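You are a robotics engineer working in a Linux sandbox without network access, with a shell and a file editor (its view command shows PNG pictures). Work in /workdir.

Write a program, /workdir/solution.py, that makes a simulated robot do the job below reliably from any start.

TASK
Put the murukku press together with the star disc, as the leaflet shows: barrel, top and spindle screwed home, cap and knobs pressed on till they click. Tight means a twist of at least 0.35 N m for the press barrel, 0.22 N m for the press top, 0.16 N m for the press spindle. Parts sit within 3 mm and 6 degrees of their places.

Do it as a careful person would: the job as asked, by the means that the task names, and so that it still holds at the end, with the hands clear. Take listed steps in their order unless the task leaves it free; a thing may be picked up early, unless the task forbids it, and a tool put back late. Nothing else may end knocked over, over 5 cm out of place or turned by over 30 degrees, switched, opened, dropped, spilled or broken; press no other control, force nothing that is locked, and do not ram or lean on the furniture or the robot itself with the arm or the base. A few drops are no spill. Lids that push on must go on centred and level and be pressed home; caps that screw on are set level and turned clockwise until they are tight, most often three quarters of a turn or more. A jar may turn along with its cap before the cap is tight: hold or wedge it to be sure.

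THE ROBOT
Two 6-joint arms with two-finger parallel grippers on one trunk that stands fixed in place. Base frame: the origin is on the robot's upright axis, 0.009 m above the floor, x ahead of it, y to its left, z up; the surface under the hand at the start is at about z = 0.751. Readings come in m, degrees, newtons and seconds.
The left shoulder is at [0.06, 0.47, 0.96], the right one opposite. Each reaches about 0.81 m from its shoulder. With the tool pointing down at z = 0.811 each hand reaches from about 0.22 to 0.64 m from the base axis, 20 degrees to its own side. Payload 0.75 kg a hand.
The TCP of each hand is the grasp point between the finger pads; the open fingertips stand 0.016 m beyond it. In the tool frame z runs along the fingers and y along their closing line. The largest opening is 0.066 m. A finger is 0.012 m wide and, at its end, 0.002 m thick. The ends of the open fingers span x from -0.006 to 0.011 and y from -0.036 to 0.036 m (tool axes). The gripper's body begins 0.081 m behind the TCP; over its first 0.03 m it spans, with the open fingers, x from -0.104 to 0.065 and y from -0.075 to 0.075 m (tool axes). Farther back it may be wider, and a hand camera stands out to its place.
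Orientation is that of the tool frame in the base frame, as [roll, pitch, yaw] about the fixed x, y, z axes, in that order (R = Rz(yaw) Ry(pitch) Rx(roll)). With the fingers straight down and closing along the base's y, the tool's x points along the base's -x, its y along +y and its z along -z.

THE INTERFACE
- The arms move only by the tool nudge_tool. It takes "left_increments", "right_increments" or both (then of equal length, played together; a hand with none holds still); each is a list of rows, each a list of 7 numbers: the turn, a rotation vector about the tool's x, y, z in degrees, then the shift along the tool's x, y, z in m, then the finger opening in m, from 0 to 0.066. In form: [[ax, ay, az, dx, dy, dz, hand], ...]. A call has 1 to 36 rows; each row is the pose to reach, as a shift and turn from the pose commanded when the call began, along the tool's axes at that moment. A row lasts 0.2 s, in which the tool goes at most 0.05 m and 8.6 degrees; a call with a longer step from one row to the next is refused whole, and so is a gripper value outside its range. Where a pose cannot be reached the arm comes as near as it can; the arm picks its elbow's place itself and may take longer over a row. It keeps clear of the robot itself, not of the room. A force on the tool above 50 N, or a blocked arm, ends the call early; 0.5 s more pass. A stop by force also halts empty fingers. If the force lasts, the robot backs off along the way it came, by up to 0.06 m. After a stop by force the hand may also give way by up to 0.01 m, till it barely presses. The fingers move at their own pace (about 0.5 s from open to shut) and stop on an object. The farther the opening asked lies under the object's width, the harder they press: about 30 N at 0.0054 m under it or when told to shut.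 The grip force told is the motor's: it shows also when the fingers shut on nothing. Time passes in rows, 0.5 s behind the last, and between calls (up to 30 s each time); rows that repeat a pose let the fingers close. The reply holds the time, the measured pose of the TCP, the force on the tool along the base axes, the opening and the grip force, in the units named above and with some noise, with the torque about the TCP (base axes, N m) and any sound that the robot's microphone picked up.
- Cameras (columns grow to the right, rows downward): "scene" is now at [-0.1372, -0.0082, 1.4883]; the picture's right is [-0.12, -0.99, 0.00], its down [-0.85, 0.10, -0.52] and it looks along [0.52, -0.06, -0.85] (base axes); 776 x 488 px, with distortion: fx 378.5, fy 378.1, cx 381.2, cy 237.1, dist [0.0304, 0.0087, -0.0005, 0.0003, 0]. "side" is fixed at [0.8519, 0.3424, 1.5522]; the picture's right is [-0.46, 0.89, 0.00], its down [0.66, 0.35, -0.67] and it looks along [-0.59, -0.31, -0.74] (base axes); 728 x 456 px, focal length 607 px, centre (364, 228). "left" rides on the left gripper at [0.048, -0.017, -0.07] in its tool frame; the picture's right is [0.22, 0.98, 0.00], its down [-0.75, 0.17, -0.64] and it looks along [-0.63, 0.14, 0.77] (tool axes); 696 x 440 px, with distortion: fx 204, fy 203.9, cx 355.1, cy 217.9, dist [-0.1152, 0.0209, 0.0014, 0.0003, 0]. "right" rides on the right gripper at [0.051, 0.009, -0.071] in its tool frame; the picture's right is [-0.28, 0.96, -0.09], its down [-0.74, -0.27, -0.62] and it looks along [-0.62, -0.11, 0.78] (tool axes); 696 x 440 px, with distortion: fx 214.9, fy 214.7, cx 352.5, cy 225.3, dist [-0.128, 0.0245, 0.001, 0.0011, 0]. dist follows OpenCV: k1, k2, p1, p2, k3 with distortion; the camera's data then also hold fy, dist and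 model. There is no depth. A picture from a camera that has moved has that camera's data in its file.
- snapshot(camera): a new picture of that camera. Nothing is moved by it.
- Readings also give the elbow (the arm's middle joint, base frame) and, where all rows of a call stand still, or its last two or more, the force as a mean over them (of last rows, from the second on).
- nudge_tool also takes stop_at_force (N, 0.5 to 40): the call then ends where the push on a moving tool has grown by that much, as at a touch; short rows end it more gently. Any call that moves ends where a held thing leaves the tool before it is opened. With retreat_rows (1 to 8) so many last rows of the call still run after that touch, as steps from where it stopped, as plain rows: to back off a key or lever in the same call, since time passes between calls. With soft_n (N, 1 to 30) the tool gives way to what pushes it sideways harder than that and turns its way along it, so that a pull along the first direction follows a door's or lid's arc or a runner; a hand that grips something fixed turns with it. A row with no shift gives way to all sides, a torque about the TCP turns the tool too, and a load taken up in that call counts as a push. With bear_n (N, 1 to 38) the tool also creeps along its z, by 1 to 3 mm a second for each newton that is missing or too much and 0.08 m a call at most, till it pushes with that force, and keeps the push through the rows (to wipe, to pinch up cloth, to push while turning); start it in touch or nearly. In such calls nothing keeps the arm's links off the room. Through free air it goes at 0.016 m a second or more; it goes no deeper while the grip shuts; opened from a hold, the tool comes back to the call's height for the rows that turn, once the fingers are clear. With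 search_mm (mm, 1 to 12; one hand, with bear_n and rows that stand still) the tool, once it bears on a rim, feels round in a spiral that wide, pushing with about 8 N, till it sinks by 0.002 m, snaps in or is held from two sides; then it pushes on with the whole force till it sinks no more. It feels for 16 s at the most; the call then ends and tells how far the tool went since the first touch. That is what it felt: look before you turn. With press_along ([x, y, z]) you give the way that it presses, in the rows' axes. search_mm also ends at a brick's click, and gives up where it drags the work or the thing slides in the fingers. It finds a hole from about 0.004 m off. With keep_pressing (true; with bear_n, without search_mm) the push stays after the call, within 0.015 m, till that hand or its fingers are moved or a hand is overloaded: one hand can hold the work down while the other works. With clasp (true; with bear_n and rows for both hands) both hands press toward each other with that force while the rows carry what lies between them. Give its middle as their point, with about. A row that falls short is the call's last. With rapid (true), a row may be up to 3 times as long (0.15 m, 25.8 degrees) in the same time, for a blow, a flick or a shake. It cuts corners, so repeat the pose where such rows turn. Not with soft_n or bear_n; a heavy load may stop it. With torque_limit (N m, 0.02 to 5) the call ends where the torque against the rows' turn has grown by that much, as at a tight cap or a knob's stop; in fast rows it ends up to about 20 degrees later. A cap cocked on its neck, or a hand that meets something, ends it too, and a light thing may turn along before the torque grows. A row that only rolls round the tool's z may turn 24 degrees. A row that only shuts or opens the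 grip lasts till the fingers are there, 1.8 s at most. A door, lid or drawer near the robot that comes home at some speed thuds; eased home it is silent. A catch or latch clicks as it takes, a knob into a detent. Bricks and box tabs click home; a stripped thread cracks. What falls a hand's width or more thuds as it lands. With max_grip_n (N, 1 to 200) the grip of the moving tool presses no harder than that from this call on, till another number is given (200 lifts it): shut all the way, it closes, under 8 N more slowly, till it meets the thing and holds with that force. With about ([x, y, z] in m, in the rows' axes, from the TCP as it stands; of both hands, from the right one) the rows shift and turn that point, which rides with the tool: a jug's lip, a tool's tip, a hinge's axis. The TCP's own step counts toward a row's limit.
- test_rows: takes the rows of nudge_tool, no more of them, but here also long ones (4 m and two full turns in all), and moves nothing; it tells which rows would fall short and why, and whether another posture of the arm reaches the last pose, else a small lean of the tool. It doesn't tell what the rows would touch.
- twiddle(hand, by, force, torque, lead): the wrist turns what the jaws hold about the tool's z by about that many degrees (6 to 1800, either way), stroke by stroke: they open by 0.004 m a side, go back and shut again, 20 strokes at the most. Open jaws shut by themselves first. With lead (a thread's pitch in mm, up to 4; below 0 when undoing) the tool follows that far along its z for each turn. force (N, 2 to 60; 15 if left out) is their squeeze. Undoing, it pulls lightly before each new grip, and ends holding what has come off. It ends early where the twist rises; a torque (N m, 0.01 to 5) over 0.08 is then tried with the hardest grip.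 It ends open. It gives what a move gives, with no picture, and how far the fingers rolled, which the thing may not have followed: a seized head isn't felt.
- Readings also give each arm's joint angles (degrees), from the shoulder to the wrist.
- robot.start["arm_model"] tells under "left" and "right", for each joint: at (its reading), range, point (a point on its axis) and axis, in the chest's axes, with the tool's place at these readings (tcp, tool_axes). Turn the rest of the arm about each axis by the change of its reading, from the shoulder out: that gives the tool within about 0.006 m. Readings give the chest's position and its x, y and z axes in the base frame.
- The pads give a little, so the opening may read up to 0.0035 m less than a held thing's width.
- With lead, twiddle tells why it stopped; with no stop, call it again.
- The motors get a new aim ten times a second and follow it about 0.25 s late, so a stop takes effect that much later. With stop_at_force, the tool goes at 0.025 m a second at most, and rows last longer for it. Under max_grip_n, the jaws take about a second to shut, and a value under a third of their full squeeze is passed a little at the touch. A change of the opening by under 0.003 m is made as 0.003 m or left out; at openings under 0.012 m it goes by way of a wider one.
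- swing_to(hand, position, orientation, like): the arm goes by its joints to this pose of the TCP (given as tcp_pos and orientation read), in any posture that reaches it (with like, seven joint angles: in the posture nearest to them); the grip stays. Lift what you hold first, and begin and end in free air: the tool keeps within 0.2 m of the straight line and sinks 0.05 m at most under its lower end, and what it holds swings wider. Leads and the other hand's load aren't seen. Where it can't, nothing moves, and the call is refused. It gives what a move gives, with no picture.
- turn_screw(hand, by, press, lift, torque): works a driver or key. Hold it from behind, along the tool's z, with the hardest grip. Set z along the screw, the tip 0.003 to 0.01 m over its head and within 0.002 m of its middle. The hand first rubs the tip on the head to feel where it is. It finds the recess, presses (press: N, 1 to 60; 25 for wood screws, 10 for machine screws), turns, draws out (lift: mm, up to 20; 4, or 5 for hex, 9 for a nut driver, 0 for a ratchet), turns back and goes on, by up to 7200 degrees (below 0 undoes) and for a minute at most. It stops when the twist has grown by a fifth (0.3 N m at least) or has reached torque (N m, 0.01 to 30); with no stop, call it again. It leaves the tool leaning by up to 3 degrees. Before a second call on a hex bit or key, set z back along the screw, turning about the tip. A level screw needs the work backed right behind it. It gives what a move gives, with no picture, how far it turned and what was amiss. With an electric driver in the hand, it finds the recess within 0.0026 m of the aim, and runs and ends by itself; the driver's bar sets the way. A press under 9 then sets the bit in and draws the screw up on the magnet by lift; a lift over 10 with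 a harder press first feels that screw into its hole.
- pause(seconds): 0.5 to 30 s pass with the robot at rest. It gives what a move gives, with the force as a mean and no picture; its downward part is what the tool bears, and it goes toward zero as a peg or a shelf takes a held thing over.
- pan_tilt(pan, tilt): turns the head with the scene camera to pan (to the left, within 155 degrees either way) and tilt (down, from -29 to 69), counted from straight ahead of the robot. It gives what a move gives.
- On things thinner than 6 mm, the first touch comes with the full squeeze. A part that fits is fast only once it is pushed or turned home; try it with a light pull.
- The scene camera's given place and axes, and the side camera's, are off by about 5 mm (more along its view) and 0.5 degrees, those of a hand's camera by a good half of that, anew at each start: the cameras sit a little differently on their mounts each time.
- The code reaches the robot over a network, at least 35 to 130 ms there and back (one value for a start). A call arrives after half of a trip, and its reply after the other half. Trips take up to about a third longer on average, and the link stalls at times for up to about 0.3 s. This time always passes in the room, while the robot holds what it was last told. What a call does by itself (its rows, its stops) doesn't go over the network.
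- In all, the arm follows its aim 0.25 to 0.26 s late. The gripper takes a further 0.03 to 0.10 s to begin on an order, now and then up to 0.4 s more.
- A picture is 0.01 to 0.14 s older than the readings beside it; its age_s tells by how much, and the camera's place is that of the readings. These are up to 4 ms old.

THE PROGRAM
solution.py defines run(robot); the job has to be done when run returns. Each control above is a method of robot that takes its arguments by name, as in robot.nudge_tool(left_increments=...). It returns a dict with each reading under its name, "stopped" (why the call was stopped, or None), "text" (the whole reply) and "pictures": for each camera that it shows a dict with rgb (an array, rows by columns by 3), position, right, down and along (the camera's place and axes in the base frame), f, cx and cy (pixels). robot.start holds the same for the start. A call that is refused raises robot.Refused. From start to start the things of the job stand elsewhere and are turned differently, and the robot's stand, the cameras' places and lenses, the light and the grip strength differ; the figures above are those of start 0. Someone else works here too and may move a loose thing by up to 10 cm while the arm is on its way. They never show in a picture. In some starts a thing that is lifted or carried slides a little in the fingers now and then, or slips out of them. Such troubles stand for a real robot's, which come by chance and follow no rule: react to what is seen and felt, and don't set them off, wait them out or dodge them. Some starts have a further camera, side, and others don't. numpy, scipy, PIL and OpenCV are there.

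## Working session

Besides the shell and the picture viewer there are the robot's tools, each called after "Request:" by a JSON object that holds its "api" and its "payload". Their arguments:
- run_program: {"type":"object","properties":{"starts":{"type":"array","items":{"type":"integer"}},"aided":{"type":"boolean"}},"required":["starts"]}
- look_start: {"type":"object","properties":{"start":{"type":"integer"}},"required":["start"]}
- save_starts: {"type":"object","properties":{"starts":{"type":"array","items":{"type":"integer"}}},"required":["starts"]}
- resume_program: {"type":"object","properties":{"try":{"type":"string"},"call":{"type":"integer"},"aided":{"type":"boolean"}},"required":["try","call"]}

Start 0 reads:
clock: 0.0
left_tcp_pos: [0.3217, 0.1486, 1.0665]
left_orientation: [179.3, -0.5, 179.9]
left_wrist_force: [-0.9, -0.7, 0.7]
left_wrist_torque: [-0.03, -0.04, 0.01]
left_opening: 0.0661
left_gripper_force: 0.1
left_joint angles: [50.9, 11.6, 0.0, 73.7, 0.0, 95.6, 50.7]
left_elbow: [0.1351, 0.3778, 1.2419]
right_tcp_pos: [0.3366, -0.1085, 0.9737]
right_orientation: [-179.3, -0.5, -179.8]
right_wrist_force: [1.1, 0.0, -0.3]
right_wrist_torque: [0.0, 0.02, 0.02]
right_opening: 0.0661
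right_gripper_force: 0.0
right_joint angles: [52.6, 20.7, 0.0, 78.2, 0.0, 82.0, 52.4]
right_elbow: [0.158, -0.342, 1.22]
chest position: [0.0, -0.0001, 0.96]
chest axes: [[1.0, 0.0002, 0.0], [-0.0002, 1.0, 0.0], [0.0, 0.0, 1.0]]
head pan, tilt: [-6.7, 58.4]
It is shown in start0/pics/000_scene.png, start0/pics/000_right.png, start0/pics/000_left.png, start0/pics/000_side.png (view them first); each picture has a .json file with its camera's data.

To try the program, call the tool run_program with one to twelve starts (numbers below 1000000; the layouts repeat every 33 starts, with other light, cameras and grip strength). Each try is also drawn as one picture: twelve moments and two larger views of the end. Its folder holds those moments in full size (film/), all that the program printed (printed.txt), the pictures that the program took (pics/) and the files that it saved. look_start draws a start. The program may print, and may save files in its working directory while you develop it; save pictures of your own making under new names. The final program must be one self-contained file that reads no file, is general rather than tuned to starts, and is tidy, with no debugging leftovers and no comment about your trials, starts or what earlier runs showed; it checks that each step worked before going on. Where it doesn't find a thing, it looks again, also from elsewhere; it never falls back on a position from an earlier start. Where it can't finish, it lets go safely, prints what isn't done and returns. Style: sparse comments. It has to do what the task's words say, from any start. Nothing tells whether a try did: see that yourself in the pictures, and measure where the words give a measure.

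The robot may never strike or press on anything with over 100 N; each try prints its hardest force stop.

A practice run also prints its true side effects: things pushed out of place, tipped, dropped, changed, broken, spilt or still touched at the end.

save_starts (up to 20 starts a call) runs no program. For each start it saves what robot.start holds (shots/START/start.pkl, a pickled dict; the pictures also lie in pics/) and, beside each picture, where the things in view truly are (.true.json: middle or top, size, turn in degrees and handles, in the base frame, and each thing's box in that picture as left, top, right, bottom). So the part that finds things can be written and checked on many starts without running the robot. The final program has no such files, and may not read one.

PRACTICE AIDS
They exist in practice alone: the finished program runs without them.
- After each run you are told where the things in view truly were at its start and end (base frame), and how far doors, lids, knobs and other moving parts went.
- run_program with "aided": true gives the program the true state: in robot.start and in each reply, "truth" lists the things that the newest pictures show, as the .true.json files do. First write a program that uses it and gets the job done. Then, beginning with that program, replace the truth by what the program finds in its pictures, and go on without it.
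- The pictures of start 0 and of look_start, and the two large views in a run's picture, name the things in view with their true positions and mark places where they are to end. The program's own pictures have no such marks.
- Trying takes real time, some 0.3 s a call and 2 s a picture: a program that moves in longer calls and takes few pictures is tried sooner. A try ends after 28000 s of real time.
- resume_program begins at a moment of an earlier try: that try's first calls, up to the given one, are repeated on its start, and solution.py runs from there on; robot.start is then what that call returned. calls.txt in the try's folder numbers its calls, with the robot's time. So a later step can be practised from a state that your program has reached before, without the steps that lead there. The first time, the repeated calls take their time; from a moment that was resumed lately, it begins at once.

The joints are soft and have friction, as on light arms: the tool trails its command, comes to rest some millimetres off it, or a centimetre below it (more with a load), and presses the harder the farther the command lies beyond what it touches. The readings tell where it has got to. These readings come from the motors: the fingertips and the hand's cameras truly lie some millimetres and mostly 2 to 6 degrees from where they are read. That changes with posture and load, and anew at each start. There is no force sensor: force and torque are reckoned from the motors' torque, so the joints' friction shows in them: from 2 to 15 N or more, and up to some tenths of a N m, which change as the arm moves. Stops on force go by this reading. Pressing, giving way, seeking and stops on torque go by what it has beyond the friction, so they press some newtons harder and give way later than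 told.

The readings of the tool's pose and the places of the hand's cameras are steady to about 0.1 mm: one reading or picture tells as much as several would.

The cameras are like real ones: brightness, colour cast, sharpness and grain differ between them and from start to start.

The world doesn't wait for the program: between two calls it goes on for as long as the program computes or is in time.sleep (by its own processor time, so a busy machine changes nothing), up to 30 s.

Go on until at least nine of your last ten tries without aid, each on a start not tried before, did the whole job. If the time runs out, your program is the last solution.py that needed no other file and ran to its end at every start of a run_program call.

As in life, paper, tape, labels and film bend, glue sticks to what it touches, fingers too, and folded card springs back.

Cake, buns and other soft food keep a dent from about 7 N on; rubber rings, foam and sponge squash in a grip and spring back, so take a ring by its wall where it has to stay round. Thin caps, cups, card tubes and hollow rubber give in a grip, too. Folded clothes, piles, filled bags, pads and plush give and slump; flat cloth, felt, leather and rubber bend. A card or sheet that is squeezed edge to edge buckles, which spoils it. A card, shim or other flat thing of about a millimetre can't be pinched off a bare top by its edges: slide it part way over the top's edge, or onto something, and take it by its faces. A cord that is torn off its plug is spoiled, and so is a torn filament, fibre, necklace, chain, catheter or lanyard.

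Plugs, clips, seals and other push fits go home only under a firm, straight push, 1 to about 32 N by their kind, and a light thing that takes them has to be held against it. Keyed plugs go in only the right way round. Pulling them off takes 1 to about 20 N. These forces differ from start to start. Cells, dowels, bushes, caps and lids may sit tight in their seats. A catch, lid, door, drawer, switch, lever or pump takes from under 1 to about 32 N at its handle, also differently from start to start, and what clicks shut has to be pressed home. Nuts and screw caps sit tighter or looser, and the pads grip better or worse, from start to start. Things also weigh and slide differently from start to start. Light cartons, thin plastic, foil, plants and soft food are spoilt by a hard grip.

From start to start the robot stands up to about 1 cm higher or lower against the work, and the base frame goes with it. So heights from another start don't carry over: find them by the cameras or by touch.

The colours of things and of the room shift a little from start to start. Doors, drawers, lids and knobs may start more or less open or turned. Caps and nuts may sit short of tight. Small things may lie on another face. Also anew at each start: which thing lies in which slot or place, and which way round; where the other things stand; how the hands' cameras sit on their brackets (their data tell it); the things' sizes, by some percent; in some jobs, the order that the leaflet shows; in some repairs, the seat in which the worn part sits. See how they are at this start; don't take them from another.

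```bash
cd /workdir; ls -laR . | head -50; cat start0/pics/*.json; nproc; free -g; python3 -c "import cv2, numpy, scipy; print(cv2.__version__, numpy.__version__, scipy.__version__)"
```

```text
.:
total 16
drwxr-xr-x  4 agent agent 4096 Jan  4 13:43 .
drwxr-xr-x 22 root  root  4096 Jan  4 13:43 ..
drwxr-xr-x  2 agent agent 4096 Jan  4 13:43 pics
drwxr-xr-x  3 agent agent 4096 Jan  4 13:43 start0

./pics:
total 8
drwxr-xr-x 2 agent agent 4096 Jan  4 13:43 .
drwxr-xr-x 4 agent agent 4096 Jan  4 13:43 ..

./start0:
total 12
drwxr-xr-x 3 agent agent 4096 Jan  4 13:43 .
drwxr-xr-x 4 agent agent 4096 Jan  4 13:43 ..
drwxr-xr-x 2 agent agent 4096 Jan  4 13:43 pics

./start0/pics:
total 1856
drwxr-xr-x 2 agent agent   4096 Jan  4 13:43 .
drwxr-xr-x 3 agent agent   4096 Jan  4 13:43 ..
-rw-r--r-- 1 agent agent    275 Jan  1  1970 000_left.json
-rw-r--r-- 1 agent agent 386039 Jan  1  1970 000_left.png
-rw-r--r-- 1 agent agent    276 Jan  1  1970 000_right.json
-rw-r--r-- 1 agent agent 399443 Jan  1  1970 000_right.png
-rw-r--r-- 1 agent agent    279 Jan  1  1970 000_scene.json
-rw-r--r-- 1 agent agent 620000 Jan  1  1970 000_scene.png
-rw-r--r-- 1 agent agent    196 Jan  1  1970 000_side.json
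-rw-r--r-- 1 agent agent 461555 Jan  1  1970 000_side.png
{"position": [0.2743, 0.1303, 1.1378], "right": [-0.2154, 0.9765, 0.0149], "down": [0.7551, 0.1569, 0.6365], "along": [0.6191, 0.1483, -0.7711], "f": 204.0, "cx": 355.1, "cy": 217.9, "fy": 203.9, "dist": [-0.1152, 0.0209, 0.0014, 0.0003, 0], "model": "radial", "age_s": 0.14}{"position": [0.2873, -0.0991, 1.0445], "right": [0.2738, 0.9592, 0.0712], "down": [0.7443, -0.2582, 0.6159], "along": [0.6091, -0.1156, -0.7846], "f": 214.9, "cx": 352.5, "cy": 225.3, "fy": 214.7, "dist": [-0.128, 0.0245, 0.001, 0.0011, 0], "model": "radial", "age_s": 0.126}{"position": [-0.1372, -0.0082, 1.4883], "right": [-0.1159, -0.9933, 0.0], "down": [-0.8464, 0.0988, -0.5233], "along": [0.5198, -0.0607, -0.8521], "f": 378.5, "cx": 381.2, "cy": 237.1, "fy": 378.1, "dist": [0.0304, 0.0087, -0.0005, 0.0003, 0], "model": "radial", "age_s": 0.142}{"position": [0.8519, 0.3424, 1.5522], "right": [-0.4646, 0.8855, 0.0], "down": [0.6596, 0.3461, -0.6672], "along": [-0.5908, -0.31, -0.7449], "f": 606.9, "cx": 364.0, "cy": 228.0, "age_s": 0.141}2
               total        used        free      shared  buff/cache   available
Mem:               3           0           3           0           0           3
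Swap:              0           0           0
4.12.0 2.3.5 1.16.1
```

View /workdir/start0/pics/000_scene.png

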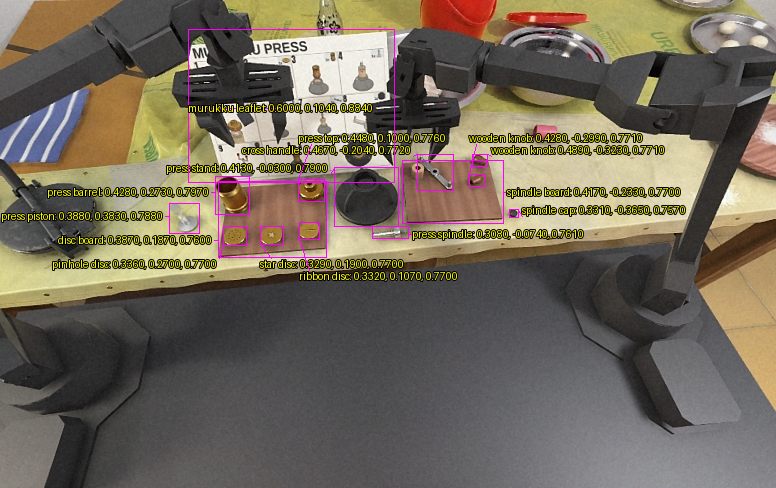

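View /workdir/start0/pics/000_right.png

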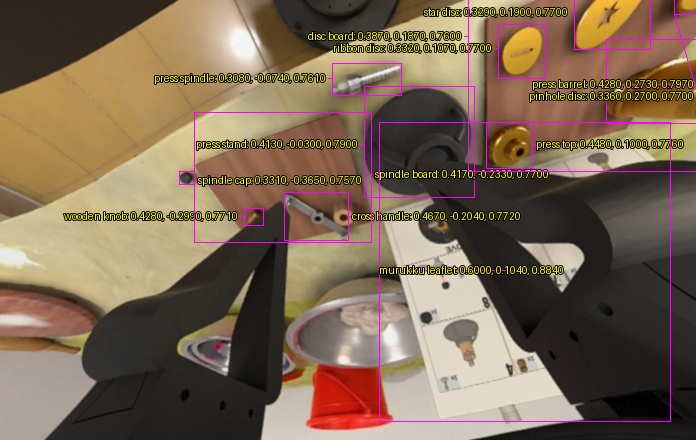

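View /workdir/start0/pics/000_left.png

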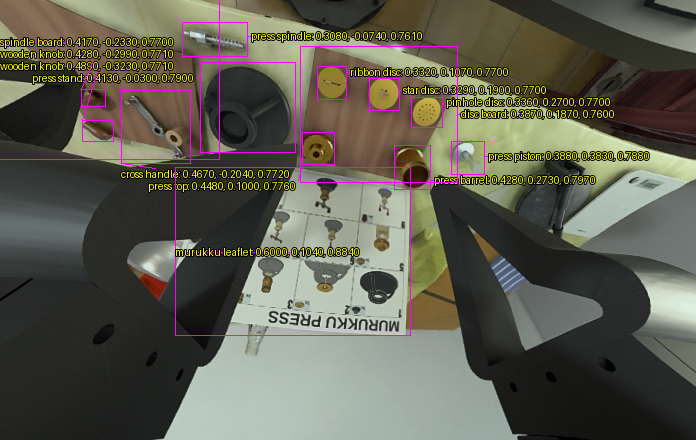

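View /workdir/start0/pics/000_side.png

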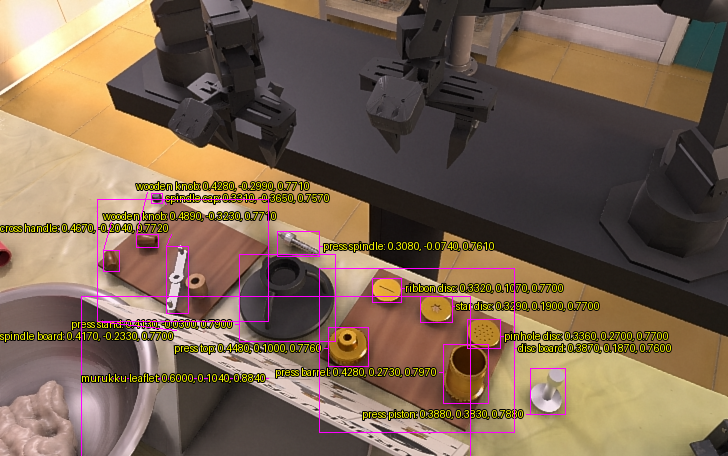

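Request:
{"api": "save_starts", "payload": {"starts": [0,1,2,3,4,5,6,7,8,9,10,11,12,13,14,15,16,17,18,19]}}

```text
shots/0: start.pkl, pics/000_scene.true.json, pics/000_right.true.json, pics/000_left.true.json, pics/000_side.true.json
shots/1: start.pkl, pics/000_scene.true.json, pics/000_right.true.json, pics/000_left.true.json, pics/000_side.true.json
shots/2: start.pkl, pics/000_scene.true.json, pics/000_right.true.json, pics/000_left.true.json, pics/000_side.true.json
shots/3: start.pkl, pics/000_scene.true.json, pics/000_right.true.json, pics/000_left.true.json, pics/000_side.true.json
shots/4: start.pkl, pics/000_scene.true.json, pics/000_right.true.json, pics/000_left.true.json, pics/000_side.true.json
shots/5: start.pkl, pics/000_scene.true.json, pics/000_right.true.json, pics/000_left.true.json, pics/000_side.true.json
shots/6: start.pkl, pics/000_scene.true.json, pics/000_right.true.json, pics/000_left.true.json, pics/000_side.true.json
shots/7: start.pkl, pics/000_scene.true.json, pics/000_right.true.json, pics/000_left.true.json, pics/000_side.true.json
shots/8: start.pkl, pics/000_scene.true.json, pics/000_right.true.json, pics/000_left.true.json, pics/000_side.true.json
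shots/9: start.pkl, pics/000_scene.true.json, pics/000_right.true.json, pics/000_left.true.json, pics/000_side.true.json
shots/10: start.pkl, pics/000_scene.true.json, pics/000_right.true.json, pics/000_left.true.json, pics/000_side.true.json
shots/11: start.pkl, pics/000_scene.true.json, pics/000_right.true.json, pics/000_left.true.json, pics/000_side.true.json
shots/12: start.pkl, pics/000_scene.true.json, pics/000_right.true.json, pics/000_left.true.json, pics/000_side.true.json
shots/13: start.pkl, pics/000_scene.true.json, pics/000_right.true.json, pics/000_left.true.json, pics/000_side.true.json
shots/14: start.pkl, pics/000_scene.true.json, pics/000_right.true.json, pics/000_left.true.json, pics/000_side.true.json
shots/15: start.pkl, pics/000_scene.true.json, pics/000_right.true.json, pics/000_left.true.json, pics/000_side.true.json
shots/16: start.pkl, pics/000_scene.true.json, pics/000_right.true.json, pics/000_left.true.json, pics/000_side.true.json
shots/17: start.pkl, pics/000_scene.true.json, pics/000_right.true.json, pics/000_left.true.json, pics/000_side.true.json
shots/18: start.pkl, pics/000_scene.true.json, pics/000_right.true.json, pics/000_left.true.json, pics/000_side.true.json
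shots/19: start.pkl, pics/000_scene.true.json, pics/000_right.true.json, pics/000_left.true.json, pics/000_side.true.json
```

```bash
cd /workdir; ls shots shots/0 shots/0/pics; cat shots/0/pics/*scene.true.json; python3 -c "
import pickle
d=pickle.load(open('shots/0/start.pkl','rb'))
for k,v in d.items():
    if k!='pictures': print(k,':',v)
print({k:{a:b for a,b in v.items() if a!='rgb'} for k,v in d['pictures'].items()})
"; pip list 2>/dev/null
```

```text
shots:
0
1
10
11
12
13
14
15
16
17
18
19
2
3
4
5
6
7
8
9

shots/0:
pics
start.pkl

shots/0/pics:
000_left.json
000_left.png
000_left.true.json
000_right.json
000_right.png
000_right.true.json
000_scene.json
000_scene.png
000_scene.true.json
000_side.json
000_side.png
000_side.true.json
{"time_s": 0.0, "things": [{"name": "press stand", "centre": [0.413, -0.03, 0.79], "size": [0.151, 0.151, 0.076], "yaw": -84.0, "tilt": 0, "foot_top_z": [0.751, 0.828], "box": [334, 167, 398, 226]}, {"name": "star disc", "centre": [0.329, 0.19, 0.77], "size": [0.048, 0.048, 0.003], "yaw": -84.0, "tilt": 0, "foot_top_z": [0.769, 0.771], "box": [260, 226, 283, 244]}, {"name": "press piston", "centre": [0.388, 0.383, 0.788], "size": [0.043, 0.043, 0.073], "yaw": 20.0, "tilt": 0, "foot_top_z": [0.751, 0.824], "box": [169, 203, 199, 233]}, {"name": "cross handle", "centre": [0.467, -0.204, 0.772], "size": [0.123, 0.022, 0.024], "yaw": 30.0, "tilt": 0, "foot_top_z": [0.759, 0.784], "box": [417, 154, 453, 190]}, {"name": "press barrel", "centre": [0.428, 0.273, 0.797], "size": [0.056, 0.056, 0.075], "yaw": -17.0, "tilt": 0, "foot_top_z": [0.759, 0.835], "box": [215, 176, 249, 214]}, {"name": "press top", "centre": [0.448, 0.1, 0.776], "size": [0.058, 0.058, 0.032], "yaw": -23.0, "tilt": 0, "foot_top_z": [0.759, 0.792], "box": [298, 179, 324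, 201]}, {"name": "press spindle", "centre": [0.308, -0.074, 0.761], "size": [0.022, 0.022, 0.081], "yaw": 145.0, "tilt": 84, "foot_top_z": [0.744, 0.778], "box": [372, 226, 408, 238]}, {"name": "spindle cap", "centre": [0.331, -0.365, 0.757], "size": [0.018, 0.018, 0.012], "yaw": 45.0, "tilt": 0, "foot_top_z": [0.751, 0.763], "box": [509, 209, 518, 217]}, {"name": "wooden knob", "centre": [0.489, -0.323, 0.771], "size": [0.023, 0.023, 0.031], "yaw": -129.0, "tilt": 90, "foot_top_z": [0.759, 0.783], "box": [472, 154, 487, 166]}, {"name": "wooden knob", "centre": [0.428, -0.299, 0.771], "size": [0.023, 0.023, 0.031], "yaw": 114.0, "tilt": 90, "foot_top_z": [0.759, 0.783], "box": [469, 174, 484, 186]}, {"name": "spindle board", "centre": [0.417, -0.233, 0.77], "size": [0.221, 0.181, 0.038], "yaw": -94.0, "tilt": 0, "foot_top_z": [0.751, 0.79], "box": [402, 160, 503, 223]}, {"name": "ribbon disc", "centre": [0.332, 0.107, 0.77], "size": [0.045, 0.045, 0.003], "yaw": -92.0, "tilt": 0, "foot_top_z": [0.769, 0.771], "box": [299, 222, 319, 239]}, {"name": "disc board", "centre": [0.387, 0.187, 0.76], "size": [0.234, 0.19, 0.017], "yaw": -92.0, "tilt": 0, "foot_top_z": [0.751, 0.769], "box": [218, 181, 326, 257]}, {"name": "pinhole disc", "centre": [0.336, 0.27, 0.77], "size": [0.048, 0.048, 0.003], "yaw": -92.0, "tilt": 0, "foot_top_z": [0.769, 0.771], "box": [223, 226, 246, 245]}, {"name": "murukku leaflet", "centre": [0.6, 0.104, 0.884], "size": [0.42, 0.193, 0.265], "yaw": -90.0, "tilt": 0, "foot_top_z": [0.751, 1.017], "box": [188, 29, 394, 182]}]}stopped : None
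text : clock: 0.0
left_tcp_pos: [0.3217, 0.1486, 1.0665]
left_orientation: [179.3, -0.5, 179.9]
left_wrist_force: [-0.9, -0.7, 0.7]
left_wrist_torque: [-0.03, -0.04, 0.01]
left_opening: 0.0661
left_gripper_force: 0.1
left_joint angles: [50.9, 11.6, 0.0, 73.7, 0.0, 95.6, 50.7]
left_elbow: [0.1351, 0.3778, 1.2419]
right_tcp_pos: [0.3366, -0.1085, 0.9737]
right_orientation: [-179.3, -0.5, -179.8]
right_wrist_force: [1.1, 0.0, -0.3]
right_wrist_torque: [0.0, 0.02, 0.02]
right_opening: 0.0661
right_gripper_force: 0.0
right_joint angles: [52.6, 20.7, 0.0, 78.2, 0.0, 82.0, 52.4]
right_elbow: [0.158, -0.342, 1.22]
chest position: [0.0, -0.0001, 0.96]
chest axes: [[1.0, 0.0002, 0.0], [-0.0002, 1.0, 0.0], [0.0, 0.0, 1.0]]
head pan, tilt: [-6.7, 58.4]
clock : 0.0
left_tcp_pos : [0.3217, 0.1486, 1.0665]
left_orientation : [179.3, -0.5, 179.9]
left_wrist_force : [-0.9, -0.7, 0.7]
left_wrist_torque : [-0.03, -0.04, 0.01]
left_opening : 0.0661
left_gripper_force : 0.1
left_joint angles : [50.9, 11.6, 0.0, 73.7, 0.0, 95.6, 50.7]
left_elbow : [0.1351, 0.3778, 1.2419]
right_tcp_pos : [0.3366, -0.1085, 0.9737]
right_orientation : [-179.3, -0.5, -179.8]
right_wrist_force : [1.1, 0.0, -0.3]
right_wrist_torque : [0.0, 0.02, 0.02]
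right_opening : 0.0661
right_gripper_force : 0.0
right_joint angles : [52.6, 20.7, 0.0, 78.2, 0.0, 82.0, 52.4]
right_elbow : [0.158, -0.342, 1.22]
chest position : [0.0, -0.0001, 0.96]
chest axes : [[1.0, 0.0002, 0.0], [-0.0002, 1.0, 0.0], [0.0, 0.0, 1.0]]
head pan, tilt : [-6.7, 58.4]
arm_model : {'left': {'at': [50.87, 11.6, 0.0, 73.75, 0.02, 95.56, 50.72], 'range': [[-175.0, 175.0], [-104.0, 70.0], [0.0, 0.0], [2.0, 178.0], [-175.0, 175.0], [-105.0, 126.0], [-175.0, 175.0]], 'point': [[0.06, 0.47, -0.0481], [0.06, 0.47, 0.0], [0.06, 0.47, 0.0], [0.1349, 0.3779, 0.2819], [0.2607, 0.2233, 0.2981], [0.3236, 0.146, 0.3062], [0.3225, 0.1473, 0.2015]], 'axis': [[0.0, 0.0, -1.0], [0.7757, 0.6311, 0.0], [0.0, 0.0, 0.0], [0.7757, 0.6311, 0.0], [-0.629, 0.7732, -0.0811], [0.7757, 0.6311, -0.0003], [0.0102, -0.0121, 0.9999]], 'slides': [False, False, False, False, False, False, False], 'tcp': [0.3216, 0.1484, 0.1065], 'tool_axes': [[-1.0, 0.0018, 0.0095], [0.0019, 0.9999, 0.0121], [-0.0094, 0.0121, -0.9999]]}, 'right': {'at': [52.59, 20.66, 0.0, 78.2, 0.0, 82.0, 52.4], 'range': [[-175.0, 175.0], [-104.0, 70.0], [0.0, 0.0], [2.0, 178.0], [-175.0, 175.0], [-105.0, 126.0], [-175.0, 175.0]], 'point': [[0.06, -0.47, -0.048], [0.06, -0.47, 0.0], [0.06, -0.47, 0.0], [0.1582, -0.3417, 0.2597], [0.2782, -0.1847, 0.2289], [0.3383, -0.1062, 0.2135], [0.3373, -0.1075, 0.1088]], 'axis': [[0.0, 0.0, 1.0], [-0.7943, 0.6076, 0.0], [0.0, 0.0, 0.0], [-0.7943, 0.6076, 0.0], [0.6003, 0.7848, -0.1539], [-0.7943, 0.6076, 0.0], [-0.009, -0.0118, -0.9999]], 'slides': [False, False, False, False, False, False, False], 'tcp': [0.3365, -0.1086, 0.0138], 'tool_axes': [[-1.0, -0.0025, 0.0082], [-0.0025, 0.9999, -0.0118], [-0.0082, -0.0118, -0.9999]]}}
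{'scene': {'position': array([-0.1372, -0.0082,  1.4883]), 'right': array([-0.1159, -0.9933,  0.    ]), 'down': array([-0.8464,  0.0988, -0.5233]), 'along': array([ 0.5198, -0.0607, -0.8521]), 'f': 378.5, 'cx': 381.2, 'cy': 237.1, 'fy': 378.1, 'dist': array([ 0.0304,  0.0087, -0.0005,  0.0003,  0.    ]), 'model': 'radial', 'age_s': 0.142}, 'right': {'position': array([ 0.2873, -0.0991,  1.0445]), 'right': array([0.2738, 0.9592, 0.0712]), 'down': array([ 0.7443, -0.2582,  0.6159]), 'along': array([ 0.6091, -0.1156, -0.7846]), 'f': 214.9, 'cx': 352.5, 'cy': 225.3, 'fy': 214.7, 'dist': array([-0.128 ,  0.0245,  0.001 ,  0.0011,  0.    ]), 'model': 'radial', 'age_s': 0.126}, 'left': {'position': array([0.2743, 0.1303, 1.1378]), 'right': array([-0.2154,  0.9765,  0.0149]), 'down': array([0.7551, 0.1569, 0.6365]), 'along': array([ 0.6191,  0.1483, -0.7711]), 'f': 204.0, 'cx': 355.1, 'cy': 217.9, 'fy': 203.9, 'dist': array([-0.1152,  0.0209,  0.0014,  0.0003,  0.    ]), 'model': 'radial', 'age_s': 0.14}, 'side': {'position': array([0.8519, 0.3424, 1.5522]), 'right': array([-0.4646,  0.8855,  0.    ]), 'down': array([ 0.6596,  0.3461, -0.6672]), 'along': array([-0.5908, -0.31  , -0.7449]), 'f': 606.9, 'cx': 364.0, 'cy': 228.0, 'age_s': 0.141}}
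```

```bash
cd /workdir; mkdir -p tmp; python3 -c "
import json,cv2,numpy as np,pickle
for s in range(20):
    d={}
    for c in ['scene','side','left','right']:
        for t in json.load(open(f'shots/{s}/pics/000_{c}.true.json'))['things']:
            d[(t['name'],tuple(t['centre']))]=t
    p=pickle.load(open(f'shots/{s}/start.pkl','rb'))
    print('---',s,list(p['pictures']),p['left_tcp_pos'],p['right_tcp_pos'],p['head pan, tilt'],p['pictures']['scene']['position'])
    if s<6:
      for k in sorted(d): t=d[k]; print('  ',t['name'],t['centre'],t['size'],t['yaw'],t['tilt'],t['foot_top_z'])
for j in range(4):
  ims=[cv2.imread(f'shots/{s}/pics/000_scene.png') for s in range(j*4,j*4+4)]
  print([i.shape for i in ims])
  cv2.imwrite(f'tmp/m{j}.png',np.vstack([np.hstack(ims[:2]),np.hstack(ims[2:])]))
"
```

```text
--- 0 ['scene', 'right', 'left', 'side'] [0.3217, 0.1486, 1.0665] [0.3366, -0.1085, 0.9737] [-6.7, 58.4] [-0.1372 -0.0082  1.4883]
   cross handle [0.467, -0.204, 0.772] [0.123, 0.022, 0.024] 30.0 0 [0.759, 0.784]
   disc board [0.387, 0.187, 0.76] [0.234, 0.19, 0.017] -92.0 0 [0.751, 0.769]
   murukku leaflet [0.6, 0.104, 0.884] [0.42, 0.193, 0.265] -90.0 0 [0.751, 1.017]
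   pinhole disc [0.336, 0.27, 0.77] [0.048, 0.048, 0.003] -92.0 0 [0.769, 0.771]
   press barrel [0.428, 0.273, 0.797] [0.056, 0.056, 0.075] -17.0 0 [0.759, 0.835]
   press piston [0.388, 0.383, 0.788] [0.043, 0.043, 0.073] 20.0 0 [0.751, 0.824]
   press spindle [0.308, -0.074, 0.761] [0.022, 0.022, 0.081] 145.0 84 [0.744, 0.778]
   press stand [0.413, -0.03, 0.79] [0.151, 0.151, 0.076] -84.0 0 [0.751, 0.828]
   press top [0.448, 0.1, 0.776] [0.058, 0.058, 0.032] -23.0 0 [0.759, 0.792]
   ribbon disc [0.332, 0.107, 0.77] [0.045, 0.045, 0.003] -92.0 0 [0.769, 0.771]
   spindle board [0.417, -0.233, 0.77] [0.221, 0.181, 0.038] -94.0 0 [0.751, 0.79]
   spindle cap [0.331, -0.365, 0.757] [0.018, 0.018, 0.012] 45.0 0 [0.751, 0.763]
   star disc [0.329, 0.19, 0.77] [0.048, 0.048, 0.003] -84.0 0 [0.769, 0.771]
   wooden knob [0.428, -0.299, 0.771] [0.023, 0.023, 0.031] 114.0 90 [0.759, 0.783]
   wooden knob [0.489, -0.323, 0.771] [0.023, 0.023, 0.031] -129.0 90 [0.759, 0.783]
--- 1 ['scene', 'right', 'left', 'side'] [0.3784, 0.1781, 0.9814] [0.3313, -0.125, 1.0262] [2.3, 56.9] [-0.135   0.0029  1.4903]
   cross handle [0.42, -0.091, 0.779] [0.128, 0.023, 0.025] 39.0 0 [0.766, 0.791]
   disc board [0.423, 0.273, 0.765] [0.212, 0.173, 0.016] -95.0 0 [0.757, 0.773]
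   murukku leaflet [0.624, 0.166, 0.89] [0.42, 0.193, 0.265] -92.0 0 [0.757, 1.023]
   pinhole disc [0.382, 0.351, 0.775] [0.051, 0.051, 0.003] -95.0 0 [0.773, 0.776]
   press barrel [0.47, 0.382, 0.789] [0.059, 0.059, 0.079] -16.0 84 [0.753, 0.826]
   press piston [0.467, 0.285, 0.803] [0.045, 0.045, 0.076] -93.0 0 [0.765, 0.841]
   press spindle [0.377, -0.28, 0.774] [0.023, 0.023, 0.085] -163.0 74 [0.75, 0.799]
   press stand [0.407, 0.057, 0.798] [0.158, 0.158, 0.08] -95.0 0 [0.757, 0.838]
   press top [0.471, 0.199, 0.782] [0.061, 0.061, 0.034] 104.0 0 [0.765, 0.799]
   ribbon disc [0.368, 0.203, 0.774] [0.049, 0.049, 0.002] -95.0 0 [0.773, 0.776]
   spindle board [0.415, -0.163, 0.777] [0.232, 0.19, 0.04] -99.0 0 [0.757, 0.798]
   spindle cap [0.461, -0.318, 0.764] [0.019, 0.019, 0.013] 63.0 0 [0.757, 0.77]
   star disc [0.377, 0.277, 0.775] [0.051, 0.051, 0.003] 88.0 0 [0.773, 0.776]
   wooden knob [0.347, -0.046, 0.778] [0.024, 0.024, 0.033] 152.0 90 [0.764, 0.792]
   wooden knob [0.474, -0.25, 0.778] [0.024, 0.024, 0.033] 82.0 90 [0.764, 0.792]
--- 2 ['scene', 'right', 'left', 'side'] [0.3942, 0.29, 1.0567] [0.282, -0.0681, 1.0732] [-1.5, 50.5] [-0.1282 -0.002   1.4987]
   cross handle [0.559, -0.28, 0.786] [0.12, 0.022, 0.024] -8.0 0 [0.774, 0.798]
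   disc board [0.393, 0.225, 0.776] [0.206, 0.171, 0.018] -80.0 0 [0.766, 0.785]
   murukku leaflet [0.607, 0.163, 0.899] [0.42, 0.193, 0.265] -81.0 0 [0.766, 1.032]
   pinhole disc [0.334, 0.288, 0.786] [0.047, 0.047, 0.002] -80.0 0 [0.785, 0.787]
   press barrel [0.373, 0.413, 0.793] [0.055, 0.055, 0.074] 32.0 93 [0.764, 0.822]
   press piston [0.436, 0.278, 0.811] [0.042, 0.042, 0.071] 55.0 0 [0.775, 0.846]
   press spindle [0.437, -0.359, 0.776] [0.022, 0.022, 0.079] 157.0 84 [0.758, 0.795]
   press stand [0.43, 0.033, 0.804] [0.147, 0.147, 0.075] -79.0 0 [0.766, 0.841]
   press top [0.445, 0.168, 0.791] [0.057, 0.057, 0.031] -19.0 0 [0.775, 0.806]
   ribbon disc [0.359, 0.145, 0.786] [0.046, 0.045, 0.003] -80.0 0 [0.785, 0.787]
   spindle board [0.483, -0.198, 0.785] [0.216, 0.177, 0.037] -92.0 0 [0.766, 0.804]
   spindle cap [0.344, -0.042, 0.772] [0.018, 0.018, 0.012] 151.0 0 [0.766, 0.778]
   star disc [0.346, 0.22, 0.786] [0.047, 0.047, 0.002] -72.0 0 [0.785, 0.787]
   wooden knob [0.33, 0.07, 0.778] [0.023, 0.023, 0.03] 172.0 90 [0.764, 0.791]
   wooden knob [0.561, -0.172, 0.786] [0.023, 0.023, 0.03] -122.0 90 [0.774, 0.797]
--- 3 ['scene', 'right', 'left', 'side'] [0.3404, 0.0993, 1.0449] [0.36, -0.2125, 1.0616] [-16.6, 64.7] [-0.147  -0.0179  1.4811]
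   cross handle [0.465, -0.248, 0.786] [0.123, 0.022, 0.024] -30.0 0 [0.774, 0.798]
   disc board [0.43, 0.16, 0.774] [0.208, 0.171, 0.016] -95.0 0 [0.766, 0.782]
   murukku leaflet [0.618, 0.046, 0.899] [0.42, 0.193, 0.265] -95.0 0 [0.766, 1.031]
   pinhole disc [0.389, 0.236, 0.783] [0.048, 0.048, 0.003] -95.0 0 [0.782, 0.785]
   press barrel [0.476, 0.314, 0.793] [0.057, 0.057, 0.076] 139.0 93 [0.751, 0.835]
   press piston [0.448, 0.165, 0.81] [0.043, 0.043, 0.073] 83.0 0 [0.773, 0.847]
   press spindle [0.48, -0.204, 0.784] [0.022, 0.022, 0.082] -59.0 84 [0.769, 0.799]
   press stand [0.42, -0.052, 0.804] [0.151, 0.151, 0.077] -89.0 0 [0.766, 0.843]
   press top [0.461, 0.077, 0.79] [0.059, 0.059, 0.032] -162.0 0 [0.773, 0.806]
   ribbon disc [0.377, 0.091, 0.783] [0.05, 0.049, 0.002] -95.0 0 [0.782, 0.784]
   spindle board [0.401, -0.283, 0.785] [0.222, 0.182, 0.038] -100.0 0 [0.766, 0.804]
   spindle cap [0.308, 0.021, 0.772] [0.018, 0.018, 0.012] 123.0 0 [0.766, 0.778]
   star disc [0.381, 0.158, 0.783] [0.048, 0.048, 0.003] 91.0 0 [0.782, 0.785]
   wooden knob [0.271, -0.349, 0.782] [0.023, 0.023, 0.031] 179.0 180 [0.766, 0.797]
   wooden knob [0.317, -0.414, 0.777] [0.023, 0.023, 0.031] -68.0 82 [0.761, 0.793]
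--- 4 ['scene', 'right', 'left', 'side'] [0.3498, 0.056, 1.0118] [0.4139, -0.3204, 1.0524] [-1.2, 39.2] [-0.1187 -0.0019  1.5153]
   cross handle [0.515, -0.405, 0.784] [0.124, 0.022, 0.024] 167.0 0 [0.772, 0.797]
   disc board [0.469, 0.072, 0.773] [0.234, 0.174, 0.018] -83.0 0 [0.764, 0.782]
   murukku leaflet [0.686, 0.012, 0.897] [0.42, 0.193, 0.265] -82.0 0 [0.764, 1.03]
   pinhole disc [0.412, 0.148, 0.783] [0.049, 0.049, 0.003] -83.0 0 [0.782, 0.785]
   press barrel [0.477, 0.157, 0.8] [0.057, 0.057, 0.076] 101.0 93 [0.769, 0.83]
   press piston [0.487, 0.082, 0.809] [0.043, 0.043, 0.073] 101.0 0 [0.773, 0.846]
   press spindle [0.443, -0.359, 0.78] [0.022, 0.022, 0.082] -156.0 74 [0.754, 0.806]
   press stand [0.511, -0.148, 0.803] [0.152, 0.152, 0.077] -79.0 0 [0.764, 0.841]
   press top [0.537, -0.005, 0.789] [0.059, 0.059, 0.032] 39.0 0 [0.773, 0.805]
   ribbon disc [0.431, -0.015, 0.783] [0.048, 0.047, 0.002] -83.0 0 [0.782, 0.785]
   spindle board [0.537, -0.356, 0.783] [0.223, 0.182, 0.038] -74.0 0 [0.764, 0.803]
   spindle cap [0.555, -0.524, 0.77] [0.018, 0.018, 0.012] -141.0 0 [0.764, 0.776]
   star disc [0.422, 0.064, 0.783] [0.049, 0.049, 0.003] 106.0 0 [0.782, 0.785]
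   wooden knob [0.482, -0.316, 0.784] [0.023, 0.023, 0.031] 3.0 90 [0.772, 0.796]
   wooden knob [0.494, -0.353, 0.788] [0.023, 0.023, 0.031] 158.0 0 [0.772, 0.804]
--- 5 ['scene', 'right', 'left', 'side'] [0.3279, 0.1338, 1.0294] [0.3256, -0.1407, 0.989] [1.4, 47.7] [-0.1256  0.002   1.5026]
   cross handle [0.626, -0.399, 0.778] [0.115, 0.021, 0.023] 94.0 0 [0.767, 0.79]
   disc board [0.423, 0.116, 0.776] [0.211, 0.173, 0.017] -82.0 0 [0.767, 0.784]
   murukku leaflet [0.632, 0.047, 0.9] [0.42, 0.193, 0.265] -82.0 0 [0.767, 1.032]
   pinhole disc [0.364, 0.182, 0.786] [0.045, 0.045, 0.002] -82.0 0 [0.784, 0.787]
   press barrel [0.488, 0.269, 0.792] [0.053, 0.053, 0.071] 28.0 93 [0.758, 0.826]
   press piston [0.475, 0.105, 0.809] [0.04, 0.04, 0.068] 77.0 0 [0.775, 0.844]
   press spindle [0.358, -0.117, 0.776] [0.021, 0.021, 0.076] -152.0 84 [0.761, 0.792]
   press stand [0.455, -0.081, 0.803] [0.141, 0.141, 0.072] -90.0 0 [0.767, 0.839]
   press top [0.464, 0.042, 0.79] [0.055, 0.055, 0.03] 127.0 0 [0.775, 0.805]
   ribbon disc [0.386, 0.036, 0.786] [0.047, 0.047, 0.003] -82.0 0 [0.784, 0.787]
   spindle board [0.487, -0.323, 0.785] [0.207, 0.169, 0.036] -86.0 0 [0.767, 0.803]
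   spindle cap [0.354, -0.046, 0.773] [0.017, 0.017, 0.011] -21.0 0 [0.767, 0.778]
   star disc [0.38, 0.109, 0.786] [0.045, 0.045, 0.002] 83.0 0 [0.784, 0.787]
   wooden knob [0.39, -0.277, 0.78] [0.022, 0.022, 0.029] -136.0 107 [0.766, 0.795]
   wooden knob [0.507, -0.192, 0.778] [0.022, 0.022, 0.029] 112.0 90 [0.767, 0.789]
--- 6 ['scene', 'right', 'left', 'side'] [0.2642, 0.121, 1.0913] [0.3405, -0.0937, 0.9772] [-10.5, 54.4] [-0.1335 -0.0136  1.4934]
--- 7 ['scene', 'right', 'left', 'side'] [0.3353, 0.1134, 1.0016] [0.3203, -0.1503, 1.0496] [-14.2, 53.3] [-0.1334 -0.0187  1.4949]
--- 8 ['scene', 'right', 'left', 'side'] [0.3437, 0.0867, 1.001] [0.4115, -0.2782, 1.0081] [-23.2, 49.7] [-0.1338 -0.0313  1.4999]
--- 9 ['scene', 'right', 'left', 'side'] [0.3791, 0.1767, 1.004] [0.3272, -0.1359, 1.0158] [8.3, 55.5] [-0.1342  0.0107  1.492 ]
--- 10 ['scene', 'right', 'left', 'side'] [0.3412, 0.2428, 1.076] [0.3345, -0.1155, 0.988] [11.8, 49.1] [-0.1286  0.0164  1.5006]
--- 11 ['scene', 'right', 'left', 'side'] [0.3056, 0.1806, 1.0655] [0.3434, -0.0872, 1.0294] [18.8, 56.1] [-0.138   0.0235  1.4913]
--- 12 ['scene', 'right', 'left', 'side'] [0.3108, 0.1696, 1.0929] [0.3498, -0.0543, 0.9902] [7.6, 49.7] [-0.1282  0.0105  1.4998]
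--- 13 ['scene', 'right', 'left', 'side'] [0.3384, 0.1048, 1.0386] [0.347, -0.2336, 1.0637] [-0.8, 49.9] [-1.2760e-01 -1.0000e-03  1.4996e+00]
--- 14 ['scene', 'right', 'left', 'side'] [0.3388, 0.1036, 1.0277] [0.3036, -0.1825, 1.0764] [6.7, 62.8] [-0.1425  0.0077  1.4832]
--- 15 ['scene', 'right', 'left', 'side'] [0.2836, 0.058, 1.0462] [0.3516, -0.2265, 1.0705] [-5.5, 63.2] [-0.1428 -0.0063  1.4827]
--- 16 ['scene', 'right', 'left', 'side'] [0.2641, 0.1214, 1.0762] [0.3305, -0.1274, 1.0153] [-12.1, 43.4] [-0.1237 -0.0179  1.5089]
--- 17 ['scene', 'right', 'left', 'side'] [0.2758, 0.0899, 1.0632] [0.3567, -0.2185, 1.0605] [2.1, 51.0] [-0.1287  0.0029  1.498 ]
--- 18 ['scene', 'right', 'left', 'side'] [0.3416, 0.0932, 0.9847] [0.3219, -0.1467, 1.0324] [0.6, 49.4] [-1.2720e-01  9.0000e-04  1.5001e+00]
--- 19 ['scene', 'right', 'left', 'side'] [0.3386, 0.1022, 0.9808] [0.3153, -0.162, 1.072] [-17.6, 59.5] [-0.1413 -0.0209  1.487 ]
[(488, 776, 3), (488, 776, 3), (488, 776, 3), (488, 776, 3)]
[(488, 776, 3), (488, 776, 3), (488, 776, 3), (488, 776, 3)]
[(488, 776, 3), (488, 776, 3), (488, 776, 3), (488, 776, 3)]
[(488, 776, 3), (488, 776, 3), (488, 776, 3), (488, 776, 3)]
```

View /workdir/tmp/m0.png

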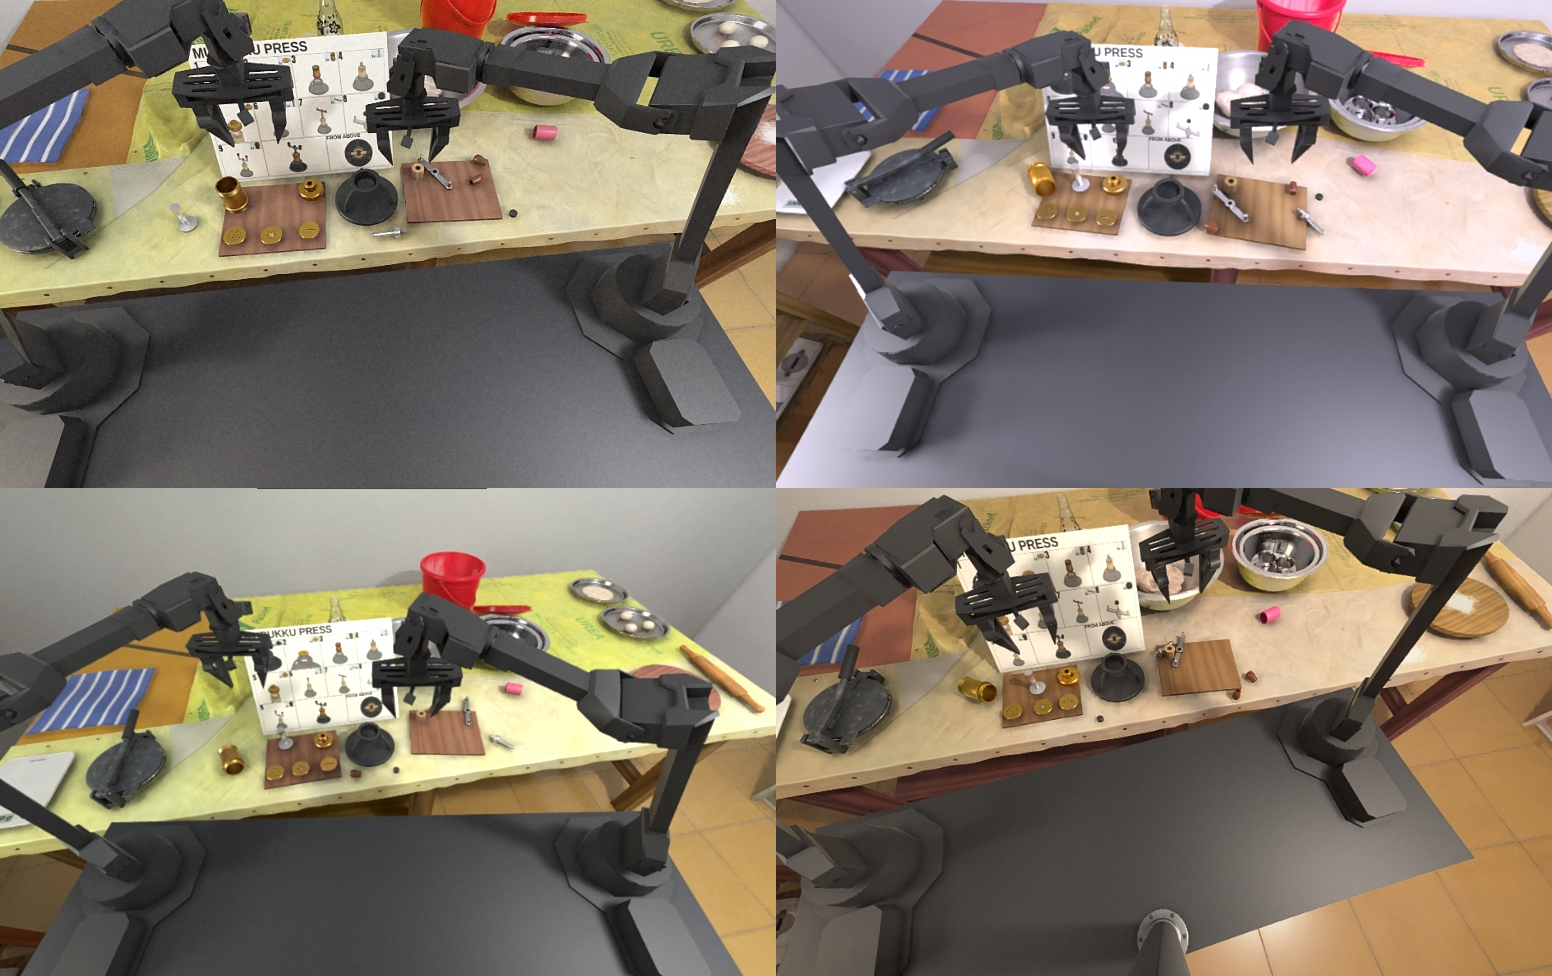

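```bash
cd /workdir; cat > tmp/tab.py <<'E'
import json,sys,glob,os
def load(s):
    d={}
    for f in glob.glob(f'/workdir/shots/{s}/pics/000_*.true.json'):
        for t in json.load(open(f))['things']:
            d[(t['name'],tuple(t['centre']))]=t
    return [d[k] for k in sorted(d)]
if __name__=='__main__':
  for s in map(int,sys.argv[1:]):
    o=f'{s:2d}'
    for t in load(s):
        n=t['name'].split()[-1]
        if n in('board','leaflet') or t['name'] in('pinhole disc','ribbon disc'): continue
        o+=f" {n[:4]}({t['centre'][0]:.2f},{t['centre'][1]:.2f}"+(f" t{t['tilt']}" if t['tilt'] else '')+(f" s{t['size'][0]}" if n=='stand' else '')+")"
    print(o.replace('0.','.'))
E
python3 tmp/tab.py $(seq 0 19)
python3 -c "
import cv2,json,numpy as np
ims=[]
for s in range(20):
    im=cv2.imread(f'shots/{s}/pics/000_left.png')
    ims.append(cv2.resize(im[::-1,::-1],None,fx=.55,fy=.55,interpolation=cv2.INTER_AREA))
cv2.imwrite('tmp/a.png',np.vstack([np.hstack(ims[i*4:i*4+4]) for i in range(5)]))
"
```

```text
 0 hand(.47,-.20) barr(.43,.27) pist(.39,.38) spin(.31,-.07 t84) stan(.41,-.03 s.151) top(.45,.10) cap(.33,-.36) disc(.33,.19) knob(.43,-.30 t90) knob(.49,-.32 t90)
 1 hand(.42,-.09) barr(.47,.38 t84) pist(.47,.28) spin(.38,-.28 t74) stan(.41,.06 s.158) top(.47,.20) cap(.46,-.32) disc(.38,.28) knob(.35,-.05 t90) knob(.47,-.25 t90)
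 2 hand(.56,-.28) barr(.37,.41 t93) pist(.44,.28) spin(.44,-.36 t84) stan(.43,.03 s.147) top(.45,.17) cap(.34,-.04) disc(.35,.22) knob(.33,.07 t90) knob(.56,-.17 t90)
 3 hand(.47,-.25) barr(.48,.31 t93) pist(.45,.17) spin(.48,-.20 t84) stan(.42,-.05 s.151) top(.46,.08) cap(.31,.02) disc(.38,.16) knob(.27,-.35 t180) knob(.32,-.41 t82)
 4 hand(.52,-.41) barr(.48,.16 t93) pist(.49,.08) spin(.44,-.36 t74) stan(.51,-.15 s.152) top(.54,-.01) cap(.56,-.52) disc(.42,.06) knob(.48,-.32 t90) knob(.49,-.35)
 5 hand(.63,-.40) barr(.49,.27 t93) pist(.47,.10) spin(.36,-.12 t84) stan(.46,-.08 s.141) top(.46,.04) cap(.35,-.05) disc(.38,.11) knob(.39,-.28 t107) knob(.51,-.19 t90)
 6 bowl(.74,-.20) hand(.42,-.31 t7) barr(.50,.30) pist(.49,.22) spin(.31,-.15 t76) stan(.42,.03 s.151) top(.45,.17) cap(.31,.22) disc(.37,.25) knob(.28,-.30 t90) knob(.52,-.28 t90)
 7 hand(.41,-.42 t5) barr(.45,.33 t85) pist(.47,.24) spin(.55,-.31 t95) stan(.43,-.03 s.146) top(.47,.11) cap(.34,-.38) disc(.36,.18) knob(.37,-.33 t90) knob(.43,-.17 t90)
 8 bowl(.69,-.38) hand(.37,-.47) barr(.47,.25 t93) pist(.48,.10) spin(.38,-.29 t84) stan(.39,-.13 s.149) top(.44,.02) cap(.26,-.25) disc(.36,.09) knob(.27,-.14 t82) knob(.30,-.38 t90)
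 9 hand(.56,-.35) barr(.49,.23 t93) pist(.51,.37) spin(.38,-.39 t84) stan(.47,-.01 s.151) top(.51,.12) cap(.34,-.30) disc(.41,.22) knob(.34,.01 t90) knob(.59,-.14 t90)
10 hand(.63,-.20) barr(.40,.41 t93) pist(.48,.27) spin(.46,-.27 t84) stan(.51,.05 s.147) top(.49,.20) cap(.51,-.36) disc(.40,.25) knob(.42,-.11 t90) knob(.56,-.24 t90)
11 hand(.48,-.25) barr(.37,.43 t100) pist(.31,.07) spin(.55,-.07 t94) stan(.42,.08 s.162) top(.39,.23) cap(.57,-.13) disc(.30,.30) knob(.45,-.20 t90) knob(.58,-.18 t90)
12 hand(.38,-.17 t11) barr(.36,.40 t93) pist(.43,.31) spin(.48,-.10 t84) stan(.43,.03 s.154) top(.45,.17) cap(.53,-.07) disc(.36,.24) knob(.51,-.28 t90) knob(.63,-.23 t90)
13 hand(.34,-.46) barr(.52,.18 t93) pist(.50,.10) spin(.35,-.09 t84) stan(.45,-.12 s.148) top(.52,.04) cap(.51,-.46) disc(.43,.11) knob(.30,-.26 t90) knob(.38,-.27 t90)
14 hand(.34,-.29) barr(.51,.24 t93) pist(.47,.11) spin(.39,-.38 t84) stan(.40,-.09 s.145) top(.47,.03) cap(.50,-.25) disc(.39,.11) knob(.41,-.45 t90) knob(.55,-.26 t90)
15 hand(.30,-.48) barr(.48,.11) pist(.41,.23) spin(.44,-.28 t74) stan(.41,-.15 s.143) top(.46,-.02) cap(.40,-.34) disc(.37,.05) knob(.30,-.28 t90) knob(.34,-.54 t90)
16 hand(.67,-.28) barr(.48,.32 t93) pist(.53,.16) spin(.48,-.27 t96) stan(.54,-.04 s.156) top(.56,.09) cap(.43,-.08) disc(.44,.15) knob(.50,-.18 t90) knob(.54,-.40 t82)
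17 hand(.52,-.38) barr(.50,.33 t93) pist(.50,.10) spin(.68,-.21 t84) stan(.52,-.06 s.144) top(.35,.30) cap(.52,-.32) disc(.41,.15) knob(.47,-.29 t113) knob(.69,-.31 t90)
18 hand(.51,-.40) barr(.49,.29 t93) pist(.48,.13) spin(.53,-.33 t95) stan(.43,-.11 s.146) top(.47,.05) cap(.39,-.49) disc(.38,.12) knob(.32,-.14 t82) knob(.36,-.33 t90)
19 hand(.47,-.34) barr(.53,.26 t93) pist(.52,.17) spin(.33,-.39 t95) stan(.46,-.03 s.15) top(.49,.10) cap(.47,-.17) disc(.41,.20) knob(.39,-.37 t90) knob(.54,-.24 t90)
```

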